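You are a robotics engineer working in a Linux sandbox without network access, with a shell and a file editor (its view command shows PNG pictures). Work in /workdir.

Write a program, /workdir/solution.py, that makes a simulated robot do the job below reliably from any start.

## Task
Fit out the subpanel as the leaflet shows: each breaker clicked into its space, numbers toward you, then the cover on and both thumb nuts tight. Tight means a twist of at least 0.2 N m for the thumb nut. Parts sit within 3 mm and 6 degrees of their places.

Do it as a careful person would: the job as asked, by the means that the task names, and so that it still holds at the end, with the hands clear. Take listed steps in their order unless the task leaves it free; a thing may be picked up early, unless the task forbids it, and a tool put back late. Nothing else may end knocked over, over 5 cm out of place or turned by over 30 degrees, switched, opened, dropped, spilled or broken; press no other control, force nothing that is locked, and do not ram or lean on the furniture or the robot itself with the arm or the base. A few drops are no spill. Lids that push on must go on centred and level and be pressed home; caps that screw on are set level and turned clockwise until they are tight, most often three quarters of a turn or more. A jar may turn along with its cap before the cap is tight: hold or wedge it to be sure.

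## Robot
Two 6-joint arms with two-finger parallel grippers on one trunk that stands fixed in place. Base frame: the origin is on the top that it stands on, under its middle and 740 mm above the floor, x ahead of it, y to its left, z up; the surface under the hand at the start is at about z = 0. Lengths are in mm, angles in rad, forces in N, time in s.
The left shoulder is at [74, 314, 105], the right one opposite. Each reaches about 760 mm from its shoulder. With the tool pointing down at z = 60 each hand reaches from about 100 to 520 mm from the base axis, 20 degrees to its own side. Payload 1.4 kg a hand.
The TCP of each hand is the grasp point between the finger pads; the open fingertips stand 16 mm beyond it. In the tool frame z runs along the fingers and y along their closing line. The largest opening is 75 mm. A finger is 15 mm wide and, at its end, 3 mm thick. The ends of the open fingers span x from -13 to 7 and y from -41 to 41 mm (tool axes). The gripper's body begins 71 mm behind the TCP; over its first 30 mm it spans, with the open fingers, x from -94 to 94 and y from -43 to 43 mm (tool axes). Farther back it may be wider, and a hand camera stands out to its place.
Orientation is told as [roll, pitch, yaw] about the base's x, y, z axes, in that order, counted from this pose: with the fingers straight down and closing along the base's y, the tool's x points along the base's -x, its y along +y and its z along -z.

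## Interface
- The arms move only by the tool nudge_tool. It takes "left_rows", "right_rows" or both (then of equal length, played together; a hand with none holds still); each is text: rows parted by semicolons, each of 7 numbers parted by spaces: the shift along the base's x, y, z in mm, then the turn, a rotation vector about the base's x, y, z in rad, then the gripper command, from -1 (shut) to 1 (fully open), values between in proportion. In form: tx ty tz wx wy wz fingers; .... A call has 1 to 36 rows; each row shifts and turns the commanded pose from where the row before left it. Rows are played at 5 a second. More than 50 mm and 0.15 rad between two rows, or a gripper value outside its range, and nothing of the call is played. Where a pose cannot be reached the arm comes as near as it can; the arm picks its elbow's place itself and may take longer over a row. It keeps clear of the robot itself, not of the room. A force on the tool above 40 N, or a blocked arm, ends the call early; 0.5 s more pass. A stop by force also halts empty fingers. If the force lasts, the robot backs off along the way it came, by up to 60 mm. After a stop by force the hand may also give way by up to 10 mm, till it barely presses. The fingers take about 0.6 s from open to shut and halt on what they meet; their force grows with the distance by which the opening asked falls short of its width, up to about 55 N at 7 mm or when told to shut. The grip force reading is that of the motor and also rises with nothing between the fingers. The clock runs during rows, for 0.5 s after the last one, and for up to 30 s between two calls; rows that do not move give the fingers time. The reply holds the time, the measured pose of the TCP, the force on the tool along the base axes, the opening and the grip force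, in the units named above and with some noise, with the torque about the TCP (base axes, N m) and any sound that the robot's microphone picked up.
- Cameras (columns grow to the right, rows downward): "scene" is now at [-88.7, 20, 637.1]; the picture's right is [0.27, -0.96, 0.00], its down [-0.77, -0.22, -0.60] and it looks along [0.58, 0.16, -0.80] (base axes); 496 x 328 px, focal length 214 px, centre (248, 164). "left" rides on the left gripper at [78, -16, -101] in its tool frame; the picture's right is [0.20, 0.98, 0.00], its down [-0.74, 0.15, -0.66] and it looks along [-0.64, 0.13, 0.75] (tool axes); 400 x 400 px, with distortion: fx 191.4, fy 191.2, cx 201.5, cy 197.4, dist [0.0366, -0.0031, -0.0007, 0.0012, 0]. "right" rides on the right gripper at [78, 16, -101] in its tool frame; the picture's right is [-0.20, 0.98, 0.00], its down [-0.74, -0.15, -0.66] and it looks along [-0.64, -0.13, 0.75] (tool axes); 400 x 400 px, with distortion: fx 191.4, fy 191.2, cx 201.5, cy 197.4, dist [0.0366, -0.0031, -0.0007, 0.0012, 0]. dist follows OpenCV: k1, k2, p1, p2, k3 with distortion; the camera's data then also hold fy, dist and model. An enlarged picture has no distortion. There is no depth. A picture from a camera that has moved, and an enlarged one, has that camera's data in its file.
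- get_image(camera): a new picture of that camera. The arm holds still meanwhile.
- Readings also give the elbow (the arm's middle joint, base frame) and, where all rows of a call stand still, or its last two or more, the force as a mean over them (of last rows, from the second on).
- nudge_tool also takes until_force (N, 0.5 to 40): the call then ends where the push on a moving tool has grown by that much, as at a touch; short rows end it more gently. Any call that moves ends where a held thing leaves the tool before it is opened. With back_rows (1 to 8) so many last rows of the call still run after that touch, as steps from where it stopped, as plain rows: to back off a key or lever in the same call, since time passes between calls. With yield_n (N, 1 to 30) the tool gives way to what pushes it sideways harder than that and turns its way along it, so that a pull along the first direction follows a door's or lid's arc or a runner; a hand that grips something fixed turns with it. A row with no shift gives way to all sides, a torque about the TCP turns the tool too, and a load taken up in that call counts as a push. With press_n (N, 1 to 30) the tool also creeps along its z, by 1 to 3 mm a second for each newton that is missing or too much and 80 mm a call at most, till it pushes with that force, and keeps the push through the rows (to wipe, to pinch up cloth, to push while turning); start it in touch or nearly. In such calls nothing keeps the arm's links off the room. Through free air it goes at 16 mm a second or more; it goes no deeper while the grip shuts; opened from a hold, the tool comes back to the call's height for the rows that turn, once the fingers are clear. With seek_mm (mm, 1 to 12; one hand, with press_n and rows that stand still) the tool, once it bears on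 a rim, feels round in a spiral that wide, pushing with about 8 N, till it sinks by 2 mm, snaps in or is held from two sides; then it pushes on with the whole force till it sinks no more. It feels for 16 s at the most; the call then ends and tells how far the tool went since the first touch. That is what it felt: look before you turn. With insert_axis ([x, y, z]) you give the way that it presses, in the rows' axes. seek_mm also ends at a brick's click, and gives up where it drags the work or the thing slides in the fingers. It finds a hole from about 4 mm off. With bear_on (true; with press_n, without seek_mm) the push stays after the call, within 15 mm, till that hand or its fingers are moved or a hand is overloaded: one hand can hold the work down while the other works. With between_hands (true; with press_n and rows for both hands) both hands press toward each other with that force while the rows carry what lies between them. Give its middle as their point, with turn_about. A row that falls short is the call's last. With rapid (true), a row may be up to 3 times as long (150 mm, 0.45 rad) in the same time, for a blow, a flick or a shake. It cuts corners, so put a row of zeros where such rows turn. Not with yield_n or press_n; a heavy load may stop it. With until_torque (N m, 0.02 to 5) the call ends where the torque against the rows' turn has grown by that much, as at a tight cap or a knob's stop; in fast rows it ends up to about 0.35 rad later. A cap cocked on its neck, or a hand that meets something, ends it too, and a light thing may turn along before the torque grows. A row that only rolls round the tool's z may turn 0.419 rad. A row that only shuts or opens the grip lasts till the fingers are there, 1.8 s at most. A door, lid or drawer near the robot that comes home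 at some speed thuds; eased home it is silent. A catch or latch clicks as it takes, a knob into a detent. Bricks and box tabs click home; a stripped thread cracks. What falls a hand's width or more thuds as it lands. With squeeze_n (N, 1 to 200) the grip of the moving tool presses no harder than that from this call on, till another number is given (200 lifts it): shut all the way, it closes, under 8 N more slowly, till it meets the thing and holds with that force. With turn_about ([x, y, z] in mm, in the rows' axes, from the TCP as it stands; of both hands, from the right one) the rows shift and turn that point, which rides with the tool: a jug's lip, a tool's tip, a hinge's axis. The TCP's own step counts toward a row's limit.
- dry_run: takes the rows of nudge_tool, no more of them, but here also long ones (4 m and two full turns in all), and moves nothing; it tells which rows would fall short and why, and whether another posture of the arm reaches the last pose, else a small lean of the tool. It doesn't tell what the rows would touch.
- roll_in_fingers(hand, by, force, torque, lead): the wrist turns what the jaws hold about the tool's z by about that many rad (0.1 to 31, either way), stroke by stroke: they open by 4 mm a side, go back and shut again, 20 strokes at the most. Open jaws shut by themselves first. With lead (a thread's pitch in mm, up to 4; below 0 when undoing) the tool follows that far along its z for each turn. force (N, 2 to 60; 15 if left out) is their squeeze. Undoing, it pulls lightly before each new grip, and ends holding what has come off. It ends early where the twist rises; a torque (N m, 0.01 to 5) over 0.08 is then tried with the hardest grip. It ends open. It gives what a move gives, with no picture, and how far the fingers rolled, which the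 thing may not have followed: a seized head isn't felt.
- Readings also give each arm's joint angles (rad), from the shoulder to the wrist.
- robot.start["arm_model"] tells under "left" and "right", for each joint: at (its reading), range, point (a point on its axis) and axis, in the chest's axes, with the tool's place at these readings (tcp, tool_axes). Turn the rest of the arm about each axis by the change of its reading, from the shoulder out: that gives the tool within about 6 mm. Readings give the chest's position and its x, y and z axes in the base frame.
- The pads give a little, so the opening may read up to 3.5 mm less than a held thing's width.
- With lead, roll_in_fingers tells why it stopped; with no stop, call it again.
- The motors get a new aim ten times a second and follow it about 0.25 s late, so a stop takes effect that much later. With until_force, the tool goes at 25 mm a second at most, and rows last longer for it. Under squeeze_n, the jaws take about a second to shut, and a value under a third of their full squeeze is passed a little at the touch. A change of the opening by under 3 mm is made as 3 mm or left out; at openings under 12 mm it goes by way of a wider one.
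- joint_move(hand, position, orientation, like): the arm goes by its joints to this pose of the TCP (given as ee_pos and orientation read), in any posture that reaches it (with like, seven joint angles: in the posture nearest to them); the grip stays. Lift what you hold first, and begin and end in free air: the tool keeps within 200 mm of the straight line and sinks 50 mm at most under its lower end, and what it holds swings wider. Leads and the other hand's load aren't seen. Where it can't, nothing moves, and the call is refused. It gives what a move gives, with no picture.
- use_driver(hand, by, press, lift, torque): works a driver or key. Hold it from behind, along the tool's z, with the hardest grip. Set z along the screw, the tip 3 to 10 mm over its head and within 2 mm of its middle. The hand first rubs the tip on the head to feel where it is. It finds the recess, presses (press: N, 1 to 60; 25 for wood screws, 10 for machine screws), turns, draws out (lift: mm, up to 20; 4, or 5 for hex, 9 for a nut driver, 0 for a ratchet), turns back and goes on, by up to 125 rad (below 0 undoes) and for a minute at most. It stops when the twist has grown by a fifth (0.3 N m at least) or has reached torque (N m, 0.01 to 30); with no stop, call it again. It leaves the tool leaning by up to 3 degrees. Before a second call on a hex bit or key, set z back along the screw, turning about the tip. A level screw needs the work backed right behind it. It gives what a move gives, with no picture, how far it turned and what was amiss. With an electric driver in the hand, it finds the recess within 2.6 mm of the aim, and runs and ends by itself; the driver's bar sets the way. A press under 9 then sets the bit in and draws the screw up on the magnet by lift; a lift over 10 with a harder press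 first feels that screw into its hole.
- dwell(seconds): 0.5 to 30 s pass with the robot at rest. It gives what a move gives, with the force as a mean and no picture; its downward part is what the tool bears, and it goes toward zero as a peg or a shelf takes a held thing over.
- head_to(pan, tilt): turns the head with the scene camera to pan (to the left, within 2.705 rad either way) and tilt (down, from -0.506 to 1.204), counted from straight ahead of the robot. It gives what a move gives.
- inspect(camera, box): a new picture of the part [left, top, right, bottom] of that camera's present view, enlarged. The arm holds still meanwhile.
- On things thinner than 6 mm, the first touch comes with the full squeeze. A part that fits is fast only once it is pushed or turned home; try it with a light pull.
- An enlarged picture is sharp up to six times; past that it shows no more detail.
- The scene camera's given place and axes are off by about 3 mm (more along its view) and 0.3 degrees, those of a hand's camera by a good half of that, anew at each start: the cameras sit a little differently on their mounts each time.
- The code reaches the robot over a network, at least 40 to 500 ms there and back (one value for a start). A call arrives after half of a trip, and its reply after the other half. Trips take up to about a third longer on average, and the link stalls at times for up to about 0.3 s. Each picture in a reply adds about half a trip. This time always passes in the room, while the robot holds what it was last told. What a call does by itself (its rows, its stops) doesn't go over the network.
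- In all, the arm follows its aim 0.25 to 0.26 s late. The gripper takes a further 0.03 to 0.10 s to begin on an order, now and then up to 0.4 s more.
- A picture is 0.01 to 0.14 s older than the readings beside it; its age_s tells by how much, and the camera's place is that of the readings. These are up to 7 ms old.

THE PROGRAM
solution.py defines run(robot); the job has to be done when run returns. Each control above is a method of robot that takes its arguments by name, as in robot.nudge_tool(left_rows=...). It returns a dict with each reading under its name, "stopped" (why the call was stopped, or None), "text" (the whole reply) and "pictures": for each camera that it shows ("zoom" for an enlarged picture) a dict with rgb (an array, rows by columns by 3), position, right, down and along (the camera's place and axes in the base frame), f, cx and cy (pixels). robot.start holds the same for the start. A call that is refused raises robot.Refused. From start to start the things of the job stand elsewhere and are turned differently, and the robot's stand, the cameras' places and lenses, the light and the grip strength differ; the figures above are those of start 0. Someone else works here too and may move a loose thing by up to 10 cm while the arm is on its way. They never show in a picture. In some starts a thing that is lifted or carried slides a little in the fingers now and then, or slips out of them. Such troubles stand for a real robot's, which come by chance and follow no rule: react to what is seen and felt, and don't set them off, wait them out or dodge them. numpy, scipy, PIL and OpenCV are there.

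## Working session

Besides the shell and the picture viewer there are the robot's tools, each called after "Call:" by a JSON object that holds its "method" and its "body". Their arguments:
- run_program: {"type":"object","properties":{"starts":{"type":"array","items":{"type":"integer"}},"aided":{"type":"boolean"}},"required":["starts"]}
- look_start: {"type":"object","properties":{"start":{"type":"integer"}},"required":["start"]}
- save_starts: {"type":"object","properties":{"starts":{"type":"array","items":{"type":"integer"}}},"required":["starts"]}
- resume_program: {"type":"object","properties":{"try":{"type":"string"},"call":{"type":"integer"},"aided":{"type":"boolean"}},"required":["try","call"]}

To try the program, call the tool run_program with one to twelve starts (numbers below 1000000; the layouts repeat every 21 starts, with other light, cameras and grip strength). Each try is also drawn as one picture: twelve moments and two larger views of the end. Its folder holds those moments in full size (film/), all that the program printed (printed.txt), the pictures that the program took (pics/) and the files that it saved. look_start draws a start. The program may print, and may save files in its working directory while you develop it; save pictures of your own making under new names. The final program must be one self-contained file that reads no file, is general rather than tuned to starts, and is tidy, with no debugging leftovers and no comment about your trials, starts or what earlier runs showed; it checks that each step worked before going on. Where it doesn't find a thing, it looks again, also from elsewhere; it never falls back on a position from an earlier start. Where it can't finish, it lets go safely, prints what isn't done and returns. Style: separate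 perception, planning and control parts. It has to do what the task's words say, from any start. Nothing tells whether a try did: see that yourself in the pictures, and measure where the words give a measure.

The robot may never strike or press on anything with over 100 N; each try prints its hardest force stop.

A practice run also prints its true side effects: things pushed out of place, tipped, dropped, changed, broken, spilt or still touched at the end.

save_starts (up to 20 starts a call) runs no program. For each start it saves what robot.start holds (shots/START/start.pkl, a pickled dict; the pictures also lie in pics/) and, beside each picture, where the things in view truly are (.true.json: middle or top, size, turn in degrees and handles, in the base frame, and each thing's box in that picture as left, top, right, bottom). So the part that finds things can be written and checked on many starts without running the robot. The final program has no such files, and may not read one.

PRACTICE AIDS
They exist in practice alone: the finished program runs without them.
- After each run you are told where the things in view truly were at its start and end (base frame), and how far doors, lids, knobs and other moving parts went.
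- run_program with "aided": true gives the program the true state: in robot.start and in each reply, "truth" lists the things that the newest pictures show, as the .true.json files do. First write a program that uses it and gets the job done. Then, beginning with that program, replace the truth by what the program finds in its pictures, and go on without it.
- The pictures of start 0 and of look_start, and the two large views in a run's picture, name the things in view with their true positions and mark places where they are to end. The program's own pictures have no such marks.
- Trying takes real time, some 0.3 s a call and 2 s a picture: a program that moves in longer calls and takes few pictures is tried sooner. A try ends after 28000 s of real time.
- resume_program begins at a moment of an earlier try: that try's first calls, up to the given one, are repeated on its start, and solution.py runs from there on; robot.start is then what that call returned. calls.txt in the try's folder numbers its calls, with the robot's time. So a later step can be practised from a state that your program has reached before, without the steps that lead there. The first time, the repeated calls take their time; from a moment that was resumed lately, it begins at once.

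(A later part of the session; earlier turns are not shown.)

```bash
cd /workdir; cat src/job.py
```

```text
from functools import partial
SPACES = [("green", 1.5), ("red", 3), ("blue", 4), ("white", 5), ("red", 6), ("yellow", 7), ("blue", 8)]
WEIGHTS = {"cover": 3.0, "nut": 0.3, "green": 1.5}


def raised(T, height):
    return pose(None, UP * height) @ T


class Hand:
    """Takes, carries and puts down things with the working arm."""

    def __init__(self, arm, eyes, planner):
        self.arm, self.eyes, self.planner = arm, eyes, planner
        self.thing, self.grip, self.held, self.origin = None, None, None, None

    def follow(self, path, **options):
        if path is None:
            raise Trouble("no way for the arm")
        arrived = self.arm.follow(path, **options)
        if self.thing is not None:
            self.thing.T = self.arm.pose() @ self.held
        if not arrived:
            raise Trouble("the arm was stopped")

    def note_loss(self):
        """If the held thing has left the fingers, have it sought from where that happened."""
        arm = self.arm
        if self.thing is not None and arm.gap < arm.least_gap:
            self.thing.T = arm.pose() @ self.held
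            self.eyes.lose(self.thing)
            self.thing, arm.load, arm.least_gap = None, None, -1.0

    def go(self, T, speed=35.0):
        """Go to a tool pose round everything that is in the way, leaning if the reach demands it."""
        arm, goal = self.arm, self.planner.reach(T)
        load = None if self.thing is None else (self.thing.kind, self.held)
        way = None if goal is None else self.planner.route(arm.q, goal, max(arm.gap, arm.opening), load, [self.thing])
        if load and way and len(way) > 1: print("  via", [arm.pose(q)[:3, 3].round() for q in way])  #D
        arm.drag += 0.5 * (Arm.DRAG - arm.drag)
        self.follow(way, speed=speed)

    def slide(self, T, speed=10.0, **options):
        """Go straight to a tool pose."""
        self.follow(None if T is None else self.arm.line(T), speed=speed, **options)

    def rise(self, height=55.0):
        """Go straight up as far as the reach allows, then on by leaning."""
        start = self.arm.pose()
        for first in (height, 25.0, 12.0, 0.0):
            path, top = self.arm.line(raised(start, first)), self.planner.above(start, height)
            if path is not None:
                return self.follow(path + ([] if top is None or first == height else [self.arm.solve(top)[0]]), speed=12)

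    def let_go(self, wider=16.0):
        """Ease off and open the fingers."""
        arm = self.arm
        self.thing, arm.load, arm.least_gap = None, None, -1.0
        arm.follow([arm.q], rest=0)
        arm.open_to(min(max(arm.gap + wider, 38), FULL_GAP), 2)

    def approach(self, thing, tool):
        """Look at a thing from above the pose in which the tool is to meet it. Gives its pose as seen."""
        self.go(self.planner.above(tool, 55))
        seen = self.eyes.look_at(thing)
        if seen is None:
            raise Trouble(f"the {thing.kind} is no longer where it was")
        return seen

    def grasp(self, thing, grip, seen):
        arm, tool = self.arm, seen @ grip.T
        near = backed(tool, 28) if arm.line(backed(tool, 28)) else self.planner.above(tool, 28)
        self.slide(near, speed=15)
        arm.settle(near, PAD, tolerance=1.5, tries=2)
        self.slide(backed(tool, 4), speed=8)
        arm.settle(backed(tool, 4), PAD, tolerance=1.1, tries=3)
        for _ in range(2):
            self.slide(tool, speed=5)
            miss = apply(tool, PAD) - apply(arm.pose(), PAD)
            print("grasp", thing.kind, miss, arm.force)  #D
            if miss[2] > -6.5:
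                break
        else:
            raise Trouble("the fingers came down on something")
        self.origin = thing.T
        self.close(thing, grip, seen)
        self.rise(40)
        print("lifted", arm.gap, arm.force, 'lag', (arm.command - arm.motor - arm.sag(arm.q)) * 1000)  #D
        self.see_load(spread(2, 2) if grip.steady else spread(3, [4, 4, 12]))

    def close(self, thing, grip, seen):
        """Shut the fingers on a thing that lies at the pose seen."""
        arm = self.arm
        arm.open_to(0, 2)
        if abs(arm.gap - grip.width) > (3.5 if grip.steady else 9):
            print("gap", arm.gap)  #D
            arm.open_to(grip.opening)
            raise Trouble("the grip missed")
        held = inv(arm.pose()) @ seen @ grip.T @ inv(grip.held)
        held[1, 3] = inv(grip.held)[1, 3]
        self.thing, self.grip, self.held = thing, grip, held
        arm.load, arm.least_gap = (WEIGHTS.get(thing.kind, 0.8), apply(held, [0, 0, 10])), 0.5 * grip.width

    def holds_well(self, sunk=7.0):
        """Whether the thing still lies in the fingers about as it was meant to, or at most so much lower."""
        off = apply(inv(self.held), PAD) - apply(self.grip.held, PAD)
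        print("  off", off, dg(twist_between(self.grip.held, inv(self.held)))[3:])  #D
        turned = np.linalg.norm(twist_between(self.grip.held, inv(self.held))[3:])
        return self.thing.kind == "nut" or turned < 0.3 and (self.thing.kind == "cover" or off[0] > -3.5 and off[2] < sunk)

    def lower(self, seat, beyond):
        """Lower the held thing gently onto a seat. Gives how far off the seat it came to rest."""
        self.slide(raised(seat, -beyond) @ inv(self.held), speed=6)
        miss = twist_between(seat, self.thing.T)
        print("  down", dg(miss), self.arm.force)  #D
        return miss

    def press_home(self, seat, grip, aside, latched):
        """Press a breaker down by its shoulders, so far aside of its middle, until so many breakers are latched.
        It takes only when it stands straight, so the last pushes rock it."""
        arm = self.arm
        tip = np.array([np.clip(-1 - 60 * grip.T[2, 0], -7, 5), 0, 17.5])
        tool = seat @ pose(None, (aside - apply(grip.T, tip)[0], 0, 0)) @ grip.T
        self.slide(raised(tool, 3), speed=5)
        arm.settle(raised(tool, 3), tip, tolerance=1.2, tries=2)
        self.slide(raised(tool, -3), speed=5)
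        for down, across in ((15, -0.5), (21, -0.5), (27, -0.5), (29, -3), (29, 3), (33, 0), (33, -5), (33, 5)):
            if arm.snaps - arm.pops < latched or down == 15:
                arm.press(seat[:3, :3] @ [across, 0, -down], tip, 3)
                print("  press", down, across, apply(inv(seat) @ arm.pose(), tip), arm.force)  #D
        for down in (10, 0):
            arm.press(-down * UP, tip, 2)

    def twist(self, path, torque, push):
        """Turn the gripped nut along a stroke. Gives whether it stood firm against this torque three times running."""
        arm, firm, slow = self.arm, 0, True
        for _ in range(12):
            start = arm.roll()
            ahead = [q for q in path if arm.roll(q) > start + 0.03]
            if len(ahead) < 3 or arm.gap < 20 or firm == 3:
                break
            arm.follow(ahead[:3] if slow else ahead, speed=7 if slow else 15, rest=0,
                       until_torque=torque if slow else 0.2, push=(-push * UP, PAD))
            slow = "torque" in arm.halt
            firm = firm + 1 if slow and arm.roll() - start < 0.15 else 0
        return firm == 3

    def tighten(self, nut, seat):
        """Turn a nut clockwise, stroke by stroke, until it is down on its seat and stands firm."""
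        arm, planner = self.arm, self.planner
        grip, turns = max(((grip, planner.stroke(nut, seat, grip.T, 44)) for grip in TWISTING), key=lambda way: len(way[1]) // 4)
        if len(turns) < 8:
            raise Trouble("the nut can't be turned from here")
        if np.linalg.norm(apply(arm.pose(), PAD) - apply(seat @ grip.T, PAD)) > 15:
            arm.open_to(44, 1)
            self.go(planner.above(turns[-1] @ grip.T, 30))
        at, turned, firm, jams = raised(seat, nut.T[2, 3] - seat[2, 3]), 0.0, False, 0

        def stroke():
            return [arm.solve(pose(None, (at[:3, 3] - seat[:3, 3]) * [1, 1, 0]) @ T @ grip.T)[0] for T in turns]

        def grasp_at(q):
            arm.settle(arm.pose(q), PAD, tolerance=2.0, tries=2)
            arm.open_to(0, 2)
            return abs(arm.gap - grip.width) < 3.5

        for count in range(int(60 / (0.1 * len(turns)))):
            self.follow([q for q in stroke()[::-1] if arm.roll(q) < arm.roll()] or stroke()[:1])
            if count % 3 == 0 or firm:
                at = self.eyes.look_at_nut(nut, raised(seat, max(at[2, 3] - seat[2, 3] - turned / (2 * np.pi), 0)))
                if at is None:
                    self.eyes.lose(nut)
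                    raise Trouble("the nut isn't on its stud")
                nut.T, turned = raised(seat, at[2, 3] - seat[2, 3]), 0.0
                print("  height %.1f" % (at[2, 3] - seat[2, 3]))  #D
            if firm and at[2, 3] < seat[2, 3] + 2.5:
                nut.T = seat
                return self.rise(45)
            if firm:
                jams, firm = jams + 1, False
                if jams > 2:
                    raise Trouble("the nut jams above its seat")
                for _ in range(jams):
                    self.follow(stroke())
                    if grasp_at(stroke()[-1]):
                        arm.follow(stroke()[::-1], speed=15, push=(2 * UP, PAD))
                    self.let_go(44 - arm.gap)
            if grasp_at(stroke()[0]):
                start, loose = arm.roll(), count >= 3 and at[2, 3] > seat[2, 3] + THREAD_Z - TIGHT_Z - 0.8
                firm = self.twist(stroke(), 0.33 if count * len(turns) < 450 else 0.24, 5.0 * loose)
                turned += arm.roll() - start
                print("  stroke", count, "%.1f" % turned, firm, arm.gap, apply(inv(seat) @ arm.pose(), PAD))  #D
            self.let_go(44 - arm.gap)
        raise Trouble("the nut doesn't come tight")

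    def see_load(self, cov, view=None):
        """Measure how the thing lies in the fingers."""
        view = view or self.eyes.view_of(self.thing)
        around = carried(cov, inv(pose(None, apply(inv(self.held), PAD))))
        held = self.eyes.in_hand(view, self.thing, self.held, around)
        if held is None:
            held = self.eyes.in_hand(view, self.thing, self.held, 9 * around)
        if held is not None:
            self.held = held
        self.thing.T = self.arm.pose() @ self.held

    def put_down(self, spot):
        arm, thing = self.arm, self.thing
        self.go(self.planner.above(spot @ inv(self.held), 25))
        self.see_load(spread(1.5, 2))
        tool = spot @ inv(self.held)
        self.slide(raised(tool, 8))
        arm.settle(raised(tool, 8), self.held[:3, 3], tolerance=2, tries=2)
        self.slide(raised(tool, -4), speed=5)
        thing.T, thing.doubt, thing.failed = spot, 4.0, []
        thing.seen_at(arm.pose() @ self.held, 4.0)
        self.let_go()
        self.rise()

    def drag(self, cover):
        """Hook the shut fingers into the cover's slot and draw it nearer."""
        arm, plan = self.arm, self.planner.drag_for(cover)
        if plan is not None:
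            arm.open_to(0, 1)
            self.approach(cover, plan[0])
            plan = self.planner.drag_for(cover)
        if plan is None:
            raise Trouble("the cover is out of reach")
        tool, shift = plan
        tip, way = FINGERTIP[(FINGERTIP @ tool[2, :3]).argmin()], unit(shift)
        point = apply(inv(cover.T) @ tool, tip) * [1.1, 0, 0]
        print("drag", apply(inv(cover.T) @ tool, tip), shift, np.arccos(-tool[2, 2]), tool[2, :2])  #D
        self.go(raised(tool, 34))
        arm.settle(raised(tool, 26), tip, tolerance=2.0, tries=3)
        self.slide(raised(tool, -3), speed=6)
        start = arm.pose()
        print("  hooked", apply(inv(cover.T) @ start, tip), arm.force)  #D
        self.follow(arm.line(pose(None, shift) @ tool, tool), speed=9, push=(2 * way - 3 * UP, tip))
        went = np.linalg.norm(arm.pose()[:2, 3] - start[:2, 3])
        print("  dragged", went, arm.force, apply(arm.pose(), tip)[2])  #D
        cover.T, cover.doubt = dragged(cover.T, point, way, went - 10)[-1], 16.0
        self.slide(pose(None, 3 * UP - 8 * way) @ arm.pose())
        self.rise(70)
        if self.eyes.look_at(cover) is None:
            raise Trouble("the cover isn't where it was drawn to")

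    def sweep(self, thing):
        """Lay the fingers' straight edge beside a thing that is too far to be gripped, and sweep it nearer."""
        arm, planner = self.arm, self.planner
        arm.open_to(FENCE_GAP, 1)
        seen = self.approach(thing, planner.sweep_for(thing)[0][0])
        plan = planner.sweep_for(thing)
        if plan is None:
            return
        seems = apply(seen, MIDDLES[thing.kind]) - apply(thing.T, MIDDLES[thing.kind])
        tools = raised(plan[0], np.clip(seems[2], -5, 10))
        print("sweep", thing.kind, tools[0][:3, 3], tools[0][:3, 2] * 100, tools[-1][:3, 3], seems, arm.least_bend)  #D
        self.go(planner.above(tools[0], 55))
        self.slide(tools[0])
        arm.settle(tools[0], FENCE, tolerance=3.0, tries=2)
        print("  laid", apply(arm.pose(), FENCE) - apply(tools[0], FENCE), arm.force)  #D
        mark(JOB[0], "sweep")  #D
        for k in range(0, len(tools), 5) if TRUTH else ():  #D
            self.follow([arm.solve(tools[k])[0]], speed=12)  #D
            self.eyes.hand_view()  #D
            print("    at", 5 * k, apply(arm.pose(), FENCE), np.degrees(np.arctan2(*arm.pose()[1::-1, 2])).round(), [(t["centre"], t["yaw"], t["tilt"]) for m, t in TRUTH if m == self.eyes.robot.n and thing.kind in t["name"]], swept(thing.kind, thing.T, tools, *SWEEP_ODDS[0])[k][:2, 3], np.degrees(yaw_of(swept(thing.kind, thing.T, tools, *SWEEP_ODDS[0])[k])).round())  #D
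        if TRUTH: self.follow([arm.solve(tools[-1])[0]], speed=12)  #D
        if not TRUTH:  #D
         self.follow([arm.solve(T)[0] for T in tools[::-2][::-1]], speed=12)
        print("  swept", apply(arm.pose(), FENCE) - apply(tools[-1], FENCE), arm.force, plan[1][:3, 3])  #D
        thing.T, thing.doubt, thing.failed = plan[1], 14.0, []
        self.follow([arm.solve(tools[-3])[0]])
        self.go(planner.above(raised(tools[-3], 30), 55))
        if self.eyes.look_at(thing) is None:
            raise Trouble(f"the {thing.kind} isn't where it was swept to")

    def put_away(self):
        """Put the held thing down wherever there is room for it."""
        found = self.planner.spot_for(self.thing, [(self.grip, inv(self.held))], GRIPS[self.thing.kind][:60], yaw_of(self.origin))
        self.put_down(self.origin if found is None else found[1])

    def choose(self, thing, goal):
        """The next move toward holding a thing, stretching the arm only if nothing else will do. None: draw it nearer."""
        planner = self.planner
        for self.arm.least_bend in (Arm.EASY_BEND, Arm.STRETCHED):
            move = planner.next_move(thing, goal)
            if move or (planner.drag_for if thing.kind == "cover" else planner.sweep_for)(thing):
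                return move
            move = thing.kind != "cover" and planner.room_to_sweep(thing, goal)
< truncated lines 290-311 >
...            (self.drag if thing.kind == "cover" else self.sweep)(thing)
                continue
            item, grip, spot = move
            tool = item.T @ grip.T
            print("move", item.kind, desc(grip), None if spot is None else spot[:3, 3], "!" * (self.arm.least_bend < 0.1))  #D
            offset = twist_between(planner.above(tool, 55), self.arm.pose())
            if self.arm.opening != grip.opening:
                self.arm.open_to(grip.opening, 1)
            if looked is item and not grip.is_like(item.aim, 0.22):
                item.failed.append(item.aim)
            item.aim = None
            item.failed.append(grip)
            if looked is not item or np.linalg.norm(offset[:3]) > 20 or np.linalg.norm(offset[3:]) > 0.25:
                looked, seen = item, self.approach(item, tool)
                item.aim = item.failed.pop()
                continue
            back = None if item.propped else item.T
            self.grasp(item, grip, seen)
            if spot is None and self.holds_well():
                return
            spot, looked = back if spot is None else spot, None
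            if spot is not None and planner.allows(spot @ inv(self.held), grip.opening, planner.obstacles([item])):
                self.put_down(spot)
            else:
                self.put_away()
        raise Trouble(f"no good grip on the {thing.kind}")


class Job:
    """The steps of the leaflet, each checked before the next."""

    def __init__(self, robot):
        self.robot, self.arms = robot, [Arm(robot, side) for side in ("left", "right")]
        self.eyes = Eyes(robot, self.arms)
        self.hand, self.planner, self.done = None, None, 0

    @property
    def arm(self):
        return self.arms[0]

    @property
    def panel(self):
        return self.eyes.all("panel")[0]

    def prepare(self):
        """Find everything, choose the arm, and teach it its errors over the panel."""
        eyes = self.eyes
        views = eyes.survey()
        if not eyes.all("panel") or not eyes.all("leaflet"):
            raise Trouble("the panel or its leaflet isn't in sight")
        self.arms.sort(key=lambda arm: np.linalg.norm(arm.kin.base - self.panel.T[:3, 3]))
        self.arms[1].park()
        self.planner = Planner(*self.arms, eyes.things)
        feet = [arm.kin.base[:2] for arm in self.arms]
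        self.planner.table = table_outline(views, feet + [np.zeros(2)] + [thing.T[:2, 3] for thing in eyes.things])
        eyes.area = WITHIN_REACH & (self.planner.on_table(GRID) > -30)
        self.hand = Hand(self.arm, eyes, self.planner)
        self.arm.open_to(66, 1)
        for x, lean in ((-30, 0.3), (60, 0.0)):
            tools = [self.panel.T @ flat_pose(0, 0, turn) @ pose(None, (x, 0, 0)) @ Grip(0, lean, 125, 0).T for turn in (0, np.pi)]
            self.hand.go(max(tools, key=lambda T: self.arm.solve(T)[1] + 9 * (self.planner.reach(T) is not None)))
            if eyes.sight_panel(eyes.hand_view()) is None:
                raise Trouble("the hand's camera doesn't see the panel")
        if eyes.missing():
            eyes.survey()

    def view_from_above(self, point, roll=0.0):
        """A picture of a point of the table from the hand above it, or None if the hand can't get there."""
        base, eyes = self.arm.kin.base, self.eyes
        heading = rot(UP * (np.arctan2(*(point - base)[1::-1]) + roll))
        out = (point - base) * [1, 1, 0] - 60 * heading[:, 0]
        tool = pose(heading @ TOOL_DOWN, base + unit(out) * np.clip(np.linalg.norm(out), 230, 520) + UP * 170)
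        q = self.planner.reach(tool)
        if q is None or self.planner.clearance(q, FULL_GAP, self.planner.obstacles())[0] < 15:
            return None
        try:
            self.hand.go(tool)
        except Trouble:
            return None
        view = eyes.hand_view()
        if np.linalg.norm(point[:2] - self.panel.T[:2, 3]) < 250:
            eyes.sight_panel(view)
        keep_zoom(eyes, point)  #D
        return view

    def seek(self, kind, last):
        """Look from three sides at a place for a thing that may lie there at any tilt, and again at what seems to be it."""
        eyes = self.eyes
        self.arm.open_to(FULL_GAP, 1)
        for again in (False, True):
            point = apply(last, MIDDLES[kind])
            views = [self.view_from_above(point, roll) for roll in ((1.0, -0.7, 0.2) if again else (-1.2, 1.2, 0.0))]
            views = [view for view in views if view is not None]
            last, trust = eyes.pick_out(views, kind, last) if views else (last, 0.0)
            if trust < 0.35 or trust > 0.68 and np.linalg.norm((apply(last, MIDDLES[kind]) - point)[:2]) < 70:
                break
        if trust > 0.55:
            eyes.look_at(eyes.add_fallen(kind, last))
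        else:
            eyes.look_round(eyes.hand_view())

    def search(self, kind):
        """Seek what has left its place; then look all over the table until a thing of this kind is free."""
        eyes = self.eyes
        for _ in range(4):
            if eyes.gone:
                self.seek(eyes.gone[0].kind, eyes.gone[0].T)
                eyes.gone.pop(0)
        places = apply(self.panel.T, [(x, y, 0) for x in (0, 250, -250, 430, -430) for y in (0, -190, 170)])
        for count, place in enumerate(places[self.planner.on_table(places[:, :2]) > 20]):
            if count % 5 == 0 and all(thing.fitted for thing in eyes.all(kind)):
                eyes.survey()
            if any(not thing.fitted for thing in eyes.all(kind)):
                return
            self.seek(kind, pose(None, place))
        raise Trouble(f"no {kind} is in sight")

    def fetch(self, kind, place):
        """Take a loose thing of a kind, to be set at a place in the panel: one that lies on it, or else the nearest."""
        self.search(kind)
        thing = min((thing for thing in self.eyes.all(kind) if not thing.fitted),
                    key=lambda thing: (not thing.propped, np.linalg.norm(thing.T[:3, 3] - self.arm.kin.base)))
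        self.hand.take(thing, self.panel.T @ place)
        return thing

    def sight(self, points=None):
        """Measure the panel and the held thing in one picture. Gives the panel's pose as the hand sees it."""
        hand = self.hand
        view = self.eyes.hand_view(None if points is None else apply(self.panel.T, points), 10)
        seen = self.eyes.sight_panel(view, hand.thing)
        if seen is None:
            self.eyes.track_panel()
            raise Trouble("the panel isn't where it was")
        if hand.thing is not None:
            hand.see_load(spread(1, 1.2), view)
        return seen

    def align(self, place, points=None, tolerance=0.8):
        """Bring the held thing to a pose over the panel, looking as often as needed. Gives the panel's pose as seen."""
        hand, seen = self.hand, self.sight(points)
        for _ in range(3):
            self.arm.settle(seen @ place @ inv(hand.held), hand.held[:3, 3], tolerance=0.8 * tolerance, tries=5)
            seen = self.sight(points)
            miss = twist_between(seen @ place, self.arm.pose() @ hand.held)
            print("  aligned", dg(miss))  #D
            if np.abs(miss[:2]).max() < tolerance:
                break
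        return seen

    def fit_breaker(self, colour, space):
        hand, arm = self.hand, self.arm
        place = pose(None, ((space - 4.5) * PITCH, 0, SEAT_Z))
        breaker = self.fetch(colour, place)
        aside = pose(None, (min(space - 1.5, 1) * 11, 0, 0))
        hand.go(raised(self.panel.T @ aside @ place, 88) @ inv(hand.held))
        hand.go(raised(self.sight() @ aside @ place, 28) @ inv(hand.held), speed=15)
        region = apply(place, [(x, y, z) for x in (-45, 45) for y in (-66, 66) for z in (0, 80)])
        for _ in range(4):
            seat = self.align(raised(place, 20), region) @ place
            if not hand.holds_well(20):
                raise Trouble("it has slid in the fingers")
            snaps, pops = arm.snaps, arm.pops
            if hand.lower(seat, 3)[2] < 5:
                grip = hand.grip
                hand.let_go(7)
                hand.press_home(seat, grip, 0 if colour == "green" else -4, snaps - pops + 1)
                if arm.snaps > snaps:
                    break
                hand.slide(raised(seat @ grip.T, 2), speed=5)
                arm.settle(raised(seat @ grip.T, 1), PAD, tolerance=1.0)
                hand.close(breaker, grip, seat)
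            hand.slide(raised(seat, 24) @ inv(hand.held))
        else:
            raise Trouble(f"the {colour} breaker doesn't click into its space")
        breaker.T, breaker.fitted = self.panel.T @ place, True
        hand.rise(45)
        self.press_loose_breakers(grip)

    def press_loose_breakers(self, grip):
        """If a catch was heard to let go, press on the fitted breakers until it takes hold again."""
        hand, arm = self.hand, self.arm
        fitted = sorted((thing for thing in self.eyes.things if thing.fitted and thing.kind in PAINT),
                        key=lambda thing: -apply(inv(self.panel.T), thing.T[:3, 3])[0])
        for breaker in fitted:
            tool = self.planner.above(breaker.T @ grip.T, 35)
            if arm.snaps - arm.pops < len(fitted) and tool is not None:
                hand.go(tool)
                seat = self.sight() @ inv(self.panel.T) @ breaker.T
                arm.settle(raised(seat @ grip.T, 20), PAD, tolerance=1.0)
                hand.press_home(seat, grip, 0, len(fitted))
                hand.rise(45)
        arm.snaps, arm.pops = len(fitted), 0

    def fit_cover(self):
        hand, arm = self.hand, self.arm
        place = pose(None, (0, 0, RIM_Z))
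        cover = self.fetch("cover", place)
        mark(self, "cover_in_hand")  #D
        hand.go(raised(self.panel.T @ place, 45) @ inv(hand.held), speed=20)
        for x, y in ((0, 0), (0, 0), (1.3, 0), (-1.3, 0), (0, 1.3), (0, -1.3)):
            seat = self.align(pose(None, (x, y, 26)) @ place, tolerance=0.7) @ pose(None, (x, y, 0)) @ place
            miss = hand.lower(seat, 5)
            if miss[2] < 6 and np.abs(miss[3:5]).max() < 0.03:
                break
            hand.slide(raised(seat, 28) @ inv(hand.held))
        else:
            raise Trouble("the cover doesn't go over its studs")
        hand.let_go()
        cover.T = self.panel.T @ place
        hand.rise(45)
        cover.fitted = True
        self.sight()

    def start_nut(self, stud):
        """Set a nut on a stud and turn it under a light push till the thread takes it. Gives the nut."""
        hand, arm, eyes = self.hand, self.arm, self.eyes
        nut = self.fetch("nut", flat_pose(*stud, 0, THREAD_Z))
        mark(self, "nut_in_hand")  #D
        hover = self.planner.stroke(nut, self.panel.T @ flat_pose(*stud, 0, STUD_Z + 15), inv(hand.held), 25)
        if not hover:
            raise Trouble("the stud is out of reach")
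        place = flat_pose(*stud, yaw_of(inv(self.panel.T) @ hover[len(hover) // 8]))
        hand.go(raised(self.panel.T @ place, STUD_Z + 28) @ inv(hand.held))
        for x, y in ((0, 0), (0, 0), (1.5, 0), (-1.5, 0), (0, 1.5), (0, -1.5)):
            foot = self.align(raised(place, STUD_Z + 14), tolerance=1.5) @ place
            view = eyes.hand_view(apply(foot, [(0, 0, TIGHT_Z), (0, 0, STUD_Z + 35)]), 12)
            hand.see_load(spread([1, 1, 0.5], 0.7), view)
            foot = eyes.sight_stud(view, foot, nut)
            aim = foot @ pose(None, (x, y, 0))
            arm.settle(raised(aim, STUD_Z + 5) @ inv(hand.held), hand.held[:3, 3], tolerance=0.6, tries=4)
            hand.lower(raised(aim, THREAD_Z), 0)
            turns = self.planner.stroke(nut, raised(aim, THREAD_Z), inv(hand.held), 25)
            path = [q for q in (arm.solve(T @ inv(hand.held))[0] for T in turns) if arm.roll(q) > arm.roll() + 0.05]
            hand.follow(path or [arm.q], push=(-4 * UP, hand.held[:3, 3]))
            miss = apply(inv(raised(foot, THREAD_Z)), nut.T[:3, 3])
            print("  started", miss)  #D
            if np.linalg.norm(miss[:2]) < 6 and miss[2] < 3:
                hand.let_go(19)
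                nut.T, nut.fitted = self.panel.T @ flat_pose(*stud, 0, THREAD_Z), True
                return nut
            hand.rise(20)
            hand.go(raised(self.panel.T @ place, STUD_Z + 20) @ inv(hand.held))
        raise Trouble("the nut doesn't go onto its stud")

    def fit_nut(self, stud):
        seat = self.panel.T @ flat_pose(*stud, 0, TIGHT_Z)
        on = [nut for nut in self.eyes.all("nut") if nut.fitted and np.linalg.norm(nut.T[:2, 3] - seat[:2, 3]) < 20]
        nut = on[0] if on else self.start_nut(stud)
        mark(self, "nut_started")  #D
        self.hand.tighten(nut, self.panel.T @ flat_pose(*stud, 0, TIGHT_Z))

    def steps(self):
        yield "finding the parts", self.prepare
        for colour, space in SPACES:
            yield f"the {colour} breaker in space {int(space)}", partial(self.fit_breaker, colour, space)
        yield "the cover", self.fit_cover
        for name, stud in zip(("first", "second"), STUDS):
            yield f"the {name} thumb nut", partial(self.fit_nut, stud)

    def recover(self):
        """Get back to an empty hand in free air."""
        hand = self.hand
        for attempt in range(3 if hand is not None else 0):
            try:
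                hand.note_loss()
                if attempt == 0:
                    hand.rise(40)
                if hand.thing is not None:
                    hand.put_away()
                return
            except (Trouble, self.robot.Refused) as trouble:
                print(f"Trouble with freeing the hand: {trouble}.")

    def attempt(self, name, step):
        """Try a step a few times. Gives whether it worked."""
        for _ in range(9):
            try:
                print("=== %s  t=%.0f" % (name, self.arm.reply["time_s"]))  #D
                step()
                return True
            except (Trouble, self.robot.Refused) as trouble:
                print(f"Trouble with {name}: {trouble}.")
                self.recover()
        return False

    def withdraw(self):
        """Leave the hand open and high above the table."""
        if self.hand is not None:
            try:
                self.hand.note_loss()
                if self.hand.thing is not None:
                    self.hand.slide(raised(self.arm.pose(), -self.hand.thing.T[2, 3]), speed=5, until_force=10)
            except Trouble:
                pass
            self.hand.let_go()
            self.attempt("clearing the hand", lambda: self.hand.rise(90))

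    def carry_out(self):
        steps = list(self.steps())
        while self.done < len(steps) and self.attempt(*steps[self.done]):
            self.done += 1
            mark(self, "step%d" % self.done)  #D
        self.withdraw()
        print("Not done: " + ", ".join(name for name, _ in steps[self.done:]) + "." if steps[self.done:] else "Done.")


def run(robot):
    Job(robot).carry_out()
```

```bash
cd /workdir; sed -n 285,315p src/job.py; cat src/plan.py | sed -n 1,300p
```

```text
        for self.arm.least_bend in (Arm.EASY_BEND, Arm.STRETCHED):
            move = planner.next_move(thing, goal)
            if move or (planner.drag_for if thing.kind == "cover" else planner.sweep_for)(thing):
                return move
            move = thing.kind != "cover" and planner.room_to_sweep(thing, goal)
            if move:
                return move
        for other in self.eyes.things:
            other.failed = []
        idle = self.planner.idle
        if np.linalg.norm(thing.T[:3, 3] - idle.kin.base) < 380:
            idle.park(1.3 if idle.q[0] > -1 else 0.4)
            self.planner.note_robot()
        self.eyes.lose(thing)
        raise Trouble(f"the {thing.kind} is out of reach")

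    def take(self, thing, goal):
        """Get a thing into a grip with which it can be set at its goal, moving it or its neighbours first if need be."""
        planner, looked, seen = self.planner, None, None
        if self.thing is not None:
            self.put_away()
        for _ in range(16):
            if thing not in self.eyes.things:
                raise Trouble(f"the {thing.kind} is no longer where it was")
            move = self.choose(thing, goal)
            if move is None:
                (self.drag if thing.kind == "cover" else self.sweep)(thing)
                continue
            item, grip, spot = move
            tool = item.T @ grip.T
            print("move", item.kind, desc(grip), None if spot is None else spot[:3, 3], "!" * (self.arm.least_bend < 0.1))  #D

from itertools import product
from scipy.interpolate import RegularGridInterpolator
from scipy.ndimage import grey_erosion


def breaker_hulls(colour):
    w = 24.8 if colour == "green" else 12.2
    return [box((-w, w), (-38, 38), (0, SHOULDER_Z), None), box((-w, w), (-22, 22), (SHOULDER_Z, 71), None)]


def panel_hulls():
    hulls = [box((-155, 155), (-107, 107), (0, 18), None), box((-135, 135), (-95, 95), (18, SEAT_Z), None),
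             box((-90, 90), (12, 24), (18, 43), None), box((-115, 50), (66, 76), (18, 34), None)]
    for s in (-1, 1):
        hulls += [box((s * 132, s * 135), (-95, 95), (18, RIM_Z), None), box((-135, 135), (s * 92, s * 95), (18, RIM_Z), None),
                  box((-108, 108), (s * 39, s * 42), (18, 37), None)]
    return hulls + [box((x - r, x + r), (y - r, y + r), (18, z), None) for x, y in STUDS for r, z in ((8, RIM_Z), (3, STUD_Z))]


HULLS = {"panel": panel_hulls(),
         "cover": [box((-135, 135), (-95, 95), (0, 3), None), box((-106, 106), (-27, 27), (3, 21), None)],
         "nut": [cylinder(0, 0, 13, (0, 16), None, 8)],
         "leaflet": [Solid([(x, y, z) for x in (-212, 212) for y, z in ((-97, 0), (110, 0), (50, 267), (60, 267))], None)],
         **{colour: breaker_hulls(colour) for colour in PAINT}}
FINGERTIP = np.array([(-7, 0, 17.5), (5, 0, 17.5), (7, 0, 5), (-13, 0, 5)])
PAD = np.array([-1.0, 0.0, 10.0])
FENCE_GAP, FENCE = 32.0, np.array([7.0, 0.0, 16.0])
SWEEP_ODDS = [(0, 0.4, 1.0), (0, 0.15, 1.3), (0, 0.8, 1.3), (6, 0.8, 0.8), (6, 0.15, 0.8)]
LEVERS = np.array([400, 450, 350, 240, 200, 120])
WIDEST = np.array([(-5.5, y, z, 1) for y in (-36, 36) for z in (-17, -35, -55, -75)])


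def load_balls(kind):
    """Balls (x, y, z, radius) that stand for a carried thing, in its own frame."""
    if kind == "cover":
        return np.array([(x, y, 1.5, 1.5) for x in np.linspace(-135, 135, 12) for y in np.linspace(-95, 95, 9)])
    if kind == "nut":
        return np.array([(x, y, 5, 5) for x in (-7, 7) for y in (-7, 7)])
    w = 19 if kind == "green" else 6
    return np.array([(x, y, z, 6) for x in (-w, 0, w) for y in (-33, -11, 11, 33) for z in (6, 23, 40)])


def hand_balls(gap, camera):
    """Balls (x, y, z, radius) that cover the gripper and its camera, in the tool frame."""
    finger = [(3, 2, 14, 2.5), (-5, 2, 14, 2.5), (4, 3, 5, 3.5), (-10, 3, 5, 4), (2, 4, -8, 5), (-17, 5, -8, 6),
              (0, 7, -24, 8), (-26, 8, -24, 9), (-3, 10, -42, 11), (-25, 10, -42, 11), (-46, 10, -42, 11)]
    finger += [(x, 13, -62, 14) for x in (-6, -31, -56, -81)]
    balls = [(x, s * (gap / 2 + y), z, r) for x, y, z, r in finger for s in (-1, 1)]
    balls += [(x, y, -87, 18) for x in (-77, -44, -11) for y in (-27, 0, 27)]
    balls += [(-44, 0, z, 33) for z in (-115, -145)]
    balls += [(*(camera + [6, 0, -8]), 17.5)] + [(x, camera[1] * x / 84, x / 5 - 128, 7) for x in (5, 25, 45, 62)]
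    return np.array(balls, float)


class Grip:
    """A way to take a thing. T: the tool's pose in the thing's frame; held: the same once the pads have squared it.
    The fingertips reach down to the floor at a place of a frame in the thing. With steady grips it may be fitted."""

    def __init__(self, turn, lean, floor, width, at=(0.0, 0.0), skew=0.0, cost=0.0, steady=False, frame=np.eye(4)):
        R = rot(UP * turn) @ rot([0, lean, 0]) @ np.diag([1.0, -1.0, -1.0])
        pad = np.array([*at, floor - ((FINGERTIP - PAD) @ R[2]).min()])
        self.held = frame @ pose(R, pad - R @ PAD)
        self.T = frame @ pose(rot(UP * skew), pad) @ pose(R, -R @ PAD)
        self.width, self.opening = width, min(width + 22 + 70 * abs(skew), FULL_GAP)
        self.cost, self.steady = cost + abs(lean - 0.14) + abs(skew), steady

    def is_like(self, other, angle):
        return np.vdot(self.T[:3, :3], other.T[:3, :3]) > 1 + 2 * np.cos(angle)


def grips_for(kind):
    """A breaker is held off its middle, so that the fingers stay clear of its neighbour in the panel."""
    steep, leaning = np.arange(-0.12, 0.4, 0.1), np.r_[np.arange(0.48, 1.0, 0.1), np.arange(1.04, 1.3, 0.05)]
    inward = [-0.25, -0.4, -0.55]
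    if kind == "cover":
        grips = [Grip(turn, lean, 4.0, 53, steady=lean < 0.4) for turn in (0, np.pi) for lean in [*steep, *leaning[:3]]]
    elif kind == "nut":
        grips = [Grip(turn, lean, 4.0, 25, steady=True) for turn in TURNS for lean in steep]
        grips += [Grip(turn, lean, 4.0, 25, cost=0.3) for turn in np.arange(48) * np.pi / 24 for lean in [*steep[::2], *leaning[:5], *inward]]
    else:
        grips = [Grip(turn, lean, SHOULDER_Z + 1.2, 44, (3, 0), steady=True) for turn in (0, np.pi) for lean in steep]
        grips += [Grip(turn, lean, SHOULDER_Z + 0.8, 44, skew=skew, cost=0.25 + 2 * abs(skew))
                  for turn in (0, np.pi) for lean in [*steep, *leaning, *inward] for skew in (0, -0.2, 0.2, -0.35, 0.35)]
        grips += [Grip(turn, lean, floor, 49.4 if kind == "green" else 24, (0, y), skew, 0.15 + abs(y) / 100)
                  for turn in (np.pi / 2, -np.pi / 2) for lean in [*steep, *leaning, *inward]
                  for skew in (0, -0.25, 0.25, -0.5, 0.5, -0.7, 0.7)
                  for y, floor in ((0, 40), (0, 49), (12, 47), (-12, 47), (25, 30), (-25, 30))]
    return sorted(grips, key=lambda grip: grip.cost)


def loose_grips_for(kind):
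    """Grips from all round each pair of parallel faces, for a thing that has toppled or leans on something."""
    across, upward = rot(UP * np.pi / 2), rot([np.pi / 2, 0, 0])
    if kind == "cover":
        faces = [(np.eye(3), (x, 0, 12), 53, abs(x) / 100) for x in (0, -40, 40)]
    elif kind == "nut":
        faces = [(rot(UP * turn), (0, 0, z), 25, 0) for turn in TURNS[:6] for z in (3.5, 8.5, 12)]
    else:
        xs, width = ((0, -14, 14), 49.4) if kind == "green" else ((0, -4, 4), 24)
        faces = [(np.eye(3), (x, 0, z), 44, (z - 55) / 40) for x in xs for z in (56, 59, 62)]
        faces += [(across, (0, y, z), width, 0) for y, z in ((0, 30), (0, 46), (0, 14), (22, 14), (-22, 14), (22, 32), (-22, 32))]
        faces += [(upward, (x, y, SHOULDER_Z / 2), SHOULDER_Z, 0.3) for x in xs for y in (-34, 34)]
    return [Grip(turn, 0, -7.5, width, cost=cost, frame=pose(R @ rot([0, angle, 0]), pad))
            for R, pad, width, cost in faces for angle in np.arange(-15, 17) * np.pi / 16 for turn in (0, np.pi)]


def backing(tool):
    """The way by which the open fingers come away from a thing: upward, but square to their closing line."""
    return unit(UP - tool[2, 1] * tool[:3, 1])


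def backed(tool, distance):
    return pose(None, distance * backing(tool)) @ tool


def handy(tool):
    """Whether a tool pose points down enough, with its fingers closing level enough, to be worth trying."""
    return tool[2, 2] < -0.4 and abs(tool[2, 1]) < 0.8


def length(path):
    """About how far the arm's parts travel through these link angles."""
    return np.linalg.norm(np.diff(path, axis=0) * LEVERS, axis=1).sum()


def nudge(middle, point, shift, gyration, normal=None, friction=None):
    """How a thing moves over the table when a finger shifts one point of it a little.
    A finger that only bears on it, along a normal, slides on it where the friction doesn't suffice."""
    swing = np.cross(UP, point - middle) / gyration
    yields = np.eye(3) + np.outer(swing, swing)
    force = np.linalg.solve(yields, shift)
    if normal is not None:
        along = np.cross(UP, normal)
        force = normal + np.clip(force @ along / max(force @ normal, 1e-9), -friction, friction) * along
        force *= (shift @ normal) / (normal @ yields @ force)
    turn = swing @ force / gyration
    R = np.array([[np.cos(turn), -np.sin(turn), 0], [np.sin(turn), np.cos(turn), 0], [0, 0, 1]])
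    return pose(R, middle + force - R @ middle)


def dragged(T, point, way, length):
    """The poses, one each 10 mm, that the cover passes when this point of it is drawn along a way (a unit vector)."""
    poses = [T]
    while len(poses) <= length / 10:
        poses.append(nudge(poses[-1][:3, 3], apply(poses[-1], point), 10 * way, 125.0) @ poses[-1])
    return np.array(poses)


def footprint(kind, T):
    """Points all round a thing's outline on the table."""
    corners = apply(T, CORNERS[kind]) * [1, 1, 0]
    ring = corners[ConvexHull(corners[:, :2]).vertices]
    return np.linspace(ring, np.roll(ring, 1, 0), 20).reshape(-1, 3)


def sweeping(tool, side, inward, bend):
    """Tool poses, one each 5 mm, that carry the fingers' straight edge along an arc of this curvature."""
    tip, way = apply(tool, FENCE), rot(UP * side * inward) @ tool[:3, 0]
    step = pose(None, tip + 5 * way) @ flat_pose(0, 0, 5 * side * bend) @ pose(None, -tip)
    return np.array([np.linalg.matrix_power(step, n) @ tool for n in range(45)])


def swept(kind, T, tools, short, friction, spread):
    """The poses that a thing passes when the fingers' straight edge sweeps it along through these tool poses, up to
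    where the fingertips would glance off. The edge ends so much short of its plan; the thing's weight lies so far spread."""
    rim, tips = apply(inv(T), footprint(kind, T)), tools[:, :3] @ np.r_[FENCE, 1]
    gyration, poses = spread * np.linalg.norm(rim.std(0)), [T]
    for tool, tip, way in zip(tools[1:], tips[1:], unit(np.diff(tips, axis=0))):
        points, front, ahead = apply(poses[-1], rim), tool[:3, 0], unit(tool[:3, 2] * [1, 1, 0])
        past, depth = (points - tip) @ ahead + short, (tip - points) @ front
        first = np.argmax(np.where(past < 0, depth, -99))
        if depth[first] > 0 and (depth - 0.5 * past.clip(0)).max() > depth[first] + 1:
            break
        shift = np.clip(depth[first], 0, 8) * way / (way @ front)
        poses.append(nudge(apply(poses[-1], MIDDLES[kind]), points[first], shift, gyration, front, friction) @ poses[-1])
    return poses


GRIPS = {kind: grips_for(kind) for kind in ("cover", "nut", *PAINT)}
LOOSE_GRIPS = {kind: loose_grips_for(kind) for kind in GRIPS}
TWISTING = [Grip(0, lean, 5.0, 25) for lean in (0.24, 0.34, 0.12, 0.44, 0.0)]


class Obstacles:
    """The convex solids of a scene, for telling distances quickly."""

    def __init__(self, scene):
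        planes = [solid.planes @ inv(T) for solids, T in scene for solid in solids]
        self.planes, self.starts = np.concatenate(planes), np.cumsum([0] + [len(p) for p in planes[:-1]])

    def apart(self, points):
        """About how far each point is from the nearest solid; never more than it truly is."""
        def nearest(some):
            return np.maximum.reduceat(some @ self.planes[:, :3].T + self.planes[:, 3], self.starts, axis=1).min(1)
        return in_parts(nearest, points.reshape(-1, 3), 500).reshape(points.shape[:-1])


class Planner:
    """Grips, free spots and free ways for one arm among the things on the table."""

    def __init__(self, arm, idle, things):
        self.arm, self.idle, self.things, self.table = arm, idle, things, None
        p = arm.kin.points
        wrist = apply(arm.kin.tool, arm.kin.wrist)
        self.arm_balls = [(2, np.array([(*(p[2] + (p[3] - p[2]) * s), 38) for s in (0.2, 0.4, 0.6, 0.8, 1)])),
                          (3, np.array([(*wrist, 42), (*(wrist + (p[4] - wrist) * 1.4), 36)]))]
        self.note_robot()

    def note_robot(self):
        """Take note of the robot's own parts that stand still, as the idle arm is now."""
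        arm, idle = self.arm, self.idle
        ends = [*idle.kin.chain(idle.q)[0][1:4], *apply(idle.pose(), [idle.kin.wrist, (-20, 0, -50)])]
        berth = [capsule(a, b, radius) for a, b, radius in zip(ends, ends[1:], (65, 84, 84, 125))]
        self.fixed = [(MAST + berth, np.eye(4))] + [(FOOT + [capsule(0 * UP, 105 * UP, radius)], pose(None, each.kin.base))
                                                    for each, radius in ((arm, 72), (idle, 64))]
        self.idle_shoulder = apply(idle.kin.links(idle.q)[0], idle.kin.points[1] + [(20, y, 0) for y in (-15, 15)])

    def obstacles(self, ignore=()):
        robot = [(solids, pose(None, self.arm.errors[6:9]) @ T) for solids, T in self.fixed]
        return Obstacles(robot + [(HULLS[thing.kind], thing.T) for thing in self.things if thing not in ignore])

    def clearance(self, path, gap, obstacles, load=None, tips=True, table=True):
        """For each set of link angles, the least distance from the arm, hand and load to anything."""
        arm, q = self.arm, np.atleast_2d(path)
        links, tool = pose(None, arm.errors[6:9]) @ arm.kin.links(q + arm.errors[:6]), arm.pose(q)
        hand = hand_balls(gap, arm.camera[:3, 3])
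        groups = [(tool, hand if tips else hand[hand[:, 2] < -15])] + [(links[:, j], b) for j, b in self.arm_balls]
        if load is not None:
            groups.append((tool @ load[1], load_balls(load[0])))
        centres = [b[:, :3] @ T[:, :3, :3].transpose(0, 2, 1) + T[:, None, :3, 3] for T, b in groups]
        shoulder, elbow = (links[:, None, 1, :3] @ np.r_[point, 1] for point in arm.kin.points[1:3])
        along = ((centres[0] - shoulder) * (elbow - shoulder)).sum(-1, keepdims=True) / arm.kin.upper ** 2
        upper_arm = np.linalg.norm(centres[0] - shoulder - along.clip(0, 1) * (elbow - shoulder), axis=-1) - 42
        centres, radii = np.concatenate(centres, 1), np.concatenate([b[:, 3] for _, b in groups])
        apart = np.minimum(obstacles.apart(centres), centres[..., 2] if table else np.inf)
        widest = arm.kin.forward(q)[:, :3] @ WIDEST.T
        other_arm = np.linalg.norm(widest[..., None] - self.idle_shoulder.T[:, None], axis=1) - 55
        return np.min([(apart - radii).min(1), (upper_arm - groups[0][1][:, 3]).min(1), other_arm.min((1, 2))], 0)

    def reach(self, T, most=1.3):
        """Link angles for the tool pose, leaning outward as little as its reach demands."""
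        out = unit((T[:3, 3] - self.arm.kin.base) * [1, 1, 0])
        for lean in np.arange(0, most + 0.01, 0.04):
            q, margin = self.arm.solve(pose(rot(np.cross(out, UP) * lean) @ T[:3, :3], T[:3, 3]))
            if margin > 0.04:
                return q
        return None

    def above(self, T, height):
        """The tool pose from which to come down to T: higher by so much, and drawn in or leant as its reach demands."""
        out = unit((T[:3, 3] - self.arm.kin.base) * [1, 1, 0])
        for lean, back in ((0, 0), (0, 0.3), (0.1, 0), (0.2, 0), (0.1, 0.5), (0.3, 0.3)):
            raised = pose(rot(np.cross(out, UP) * lean) @ T[:3, :3], T[:3, 3] + height * (backing(T) - back * out))
            if self.arm.solve(raised)[1] > 0.04:
                return raised
        return None

    def allows(self, tool, gap, obstacles, rise=15.0, room=6.0):
        """Whether the hand can be at this pose, and come away from there."""
        path = []
        for up in np.linspace(0, rise, 2 + (rise > 30)):
            q, margin = self.arm.solve(backed(tool, up))
            if margin < 0.05:
                return False
            path.append(q)
        if self.clearance(path, gap, obstacles, tips=False).min() < room or self.clearance(path, gap, obstacles).min() < 0:
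            return False
        hover = self.above(tool, 55)
        return hover is not None and self.clearance(self.arm.solve(hover)[0], gap, obstacles)[0] > 3

    def own_room(self, kind, T, grip):
        """The least distance between the open hand and the thing at T itself on the way into a grip."""
        balls, own = hand_balls(grip.opening, self.arm.camera[:3, 3]), Obstacles([(HULLS[kind], T)])
        return min((own.apart(apply(backed(T @ grip.T, up), balls[:, :3])) - balls[:, 3]).min() for up in (0, 12, 28))

    def takes(self, kind, T, grips, obstacles, room=6.0, rise=15.0):
        """Those of the grips that the hand can take on a thing that lies at T."""
        return (grip for grip in grips if handy(T @ grip.T) or upright(T)
                if self.allows(T @ grip.T, grip.opening, obstacles, rise, room) and self.own_room(kind, T, grip) > -0.5)

    def picks(self, thing, obstacles, grips=None):
        """The grips that the hand can take on a thing where it is, but for those like one that has failed on it.
        Those like the one that it is set for come first, and those close to the robot's own body later."""
        def untried(grips):
            return [grip for grip in grips if not any(grip.is_like(old, 0.15) for old in thing.failed)]

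        def room(grip, obstacles):
            return self.clearance(self.arm.solve(thing.T @ grip.T)[0], grip.opening, obstacles, table=False)[0]

        def awkwardness(grip):
            tool, least = thing.T @ grip.T, min(room(grip, obstacles), self.own_room(kind, thing.T, grip), 5)
            return grip.cost + 0.6 * np.hypot(*tool[:2, 2]) + 0.6 * abs(tool[2, 1]) + max(grip.T[2, 2] + 0.6, 0) - 0.12 * least

        def possible(chosen):
            if upright(thing.T):
                yield from self.takes(kind, thing.T, filter(chosen, untried(grips or GRIPS[kind])), obstacles, rise=rise)
            if grips is None and (thing.propped or not upright(thing.T)):
                loose = untried(grip for grip in LOOSE_GRIPS[kind] if chosen(grip) and handy(thing.T @ grip.T))
                yield from sorted(self.takes(kind, thing.T, loose, obstacles, rise=rise), key=awkwardness)
```

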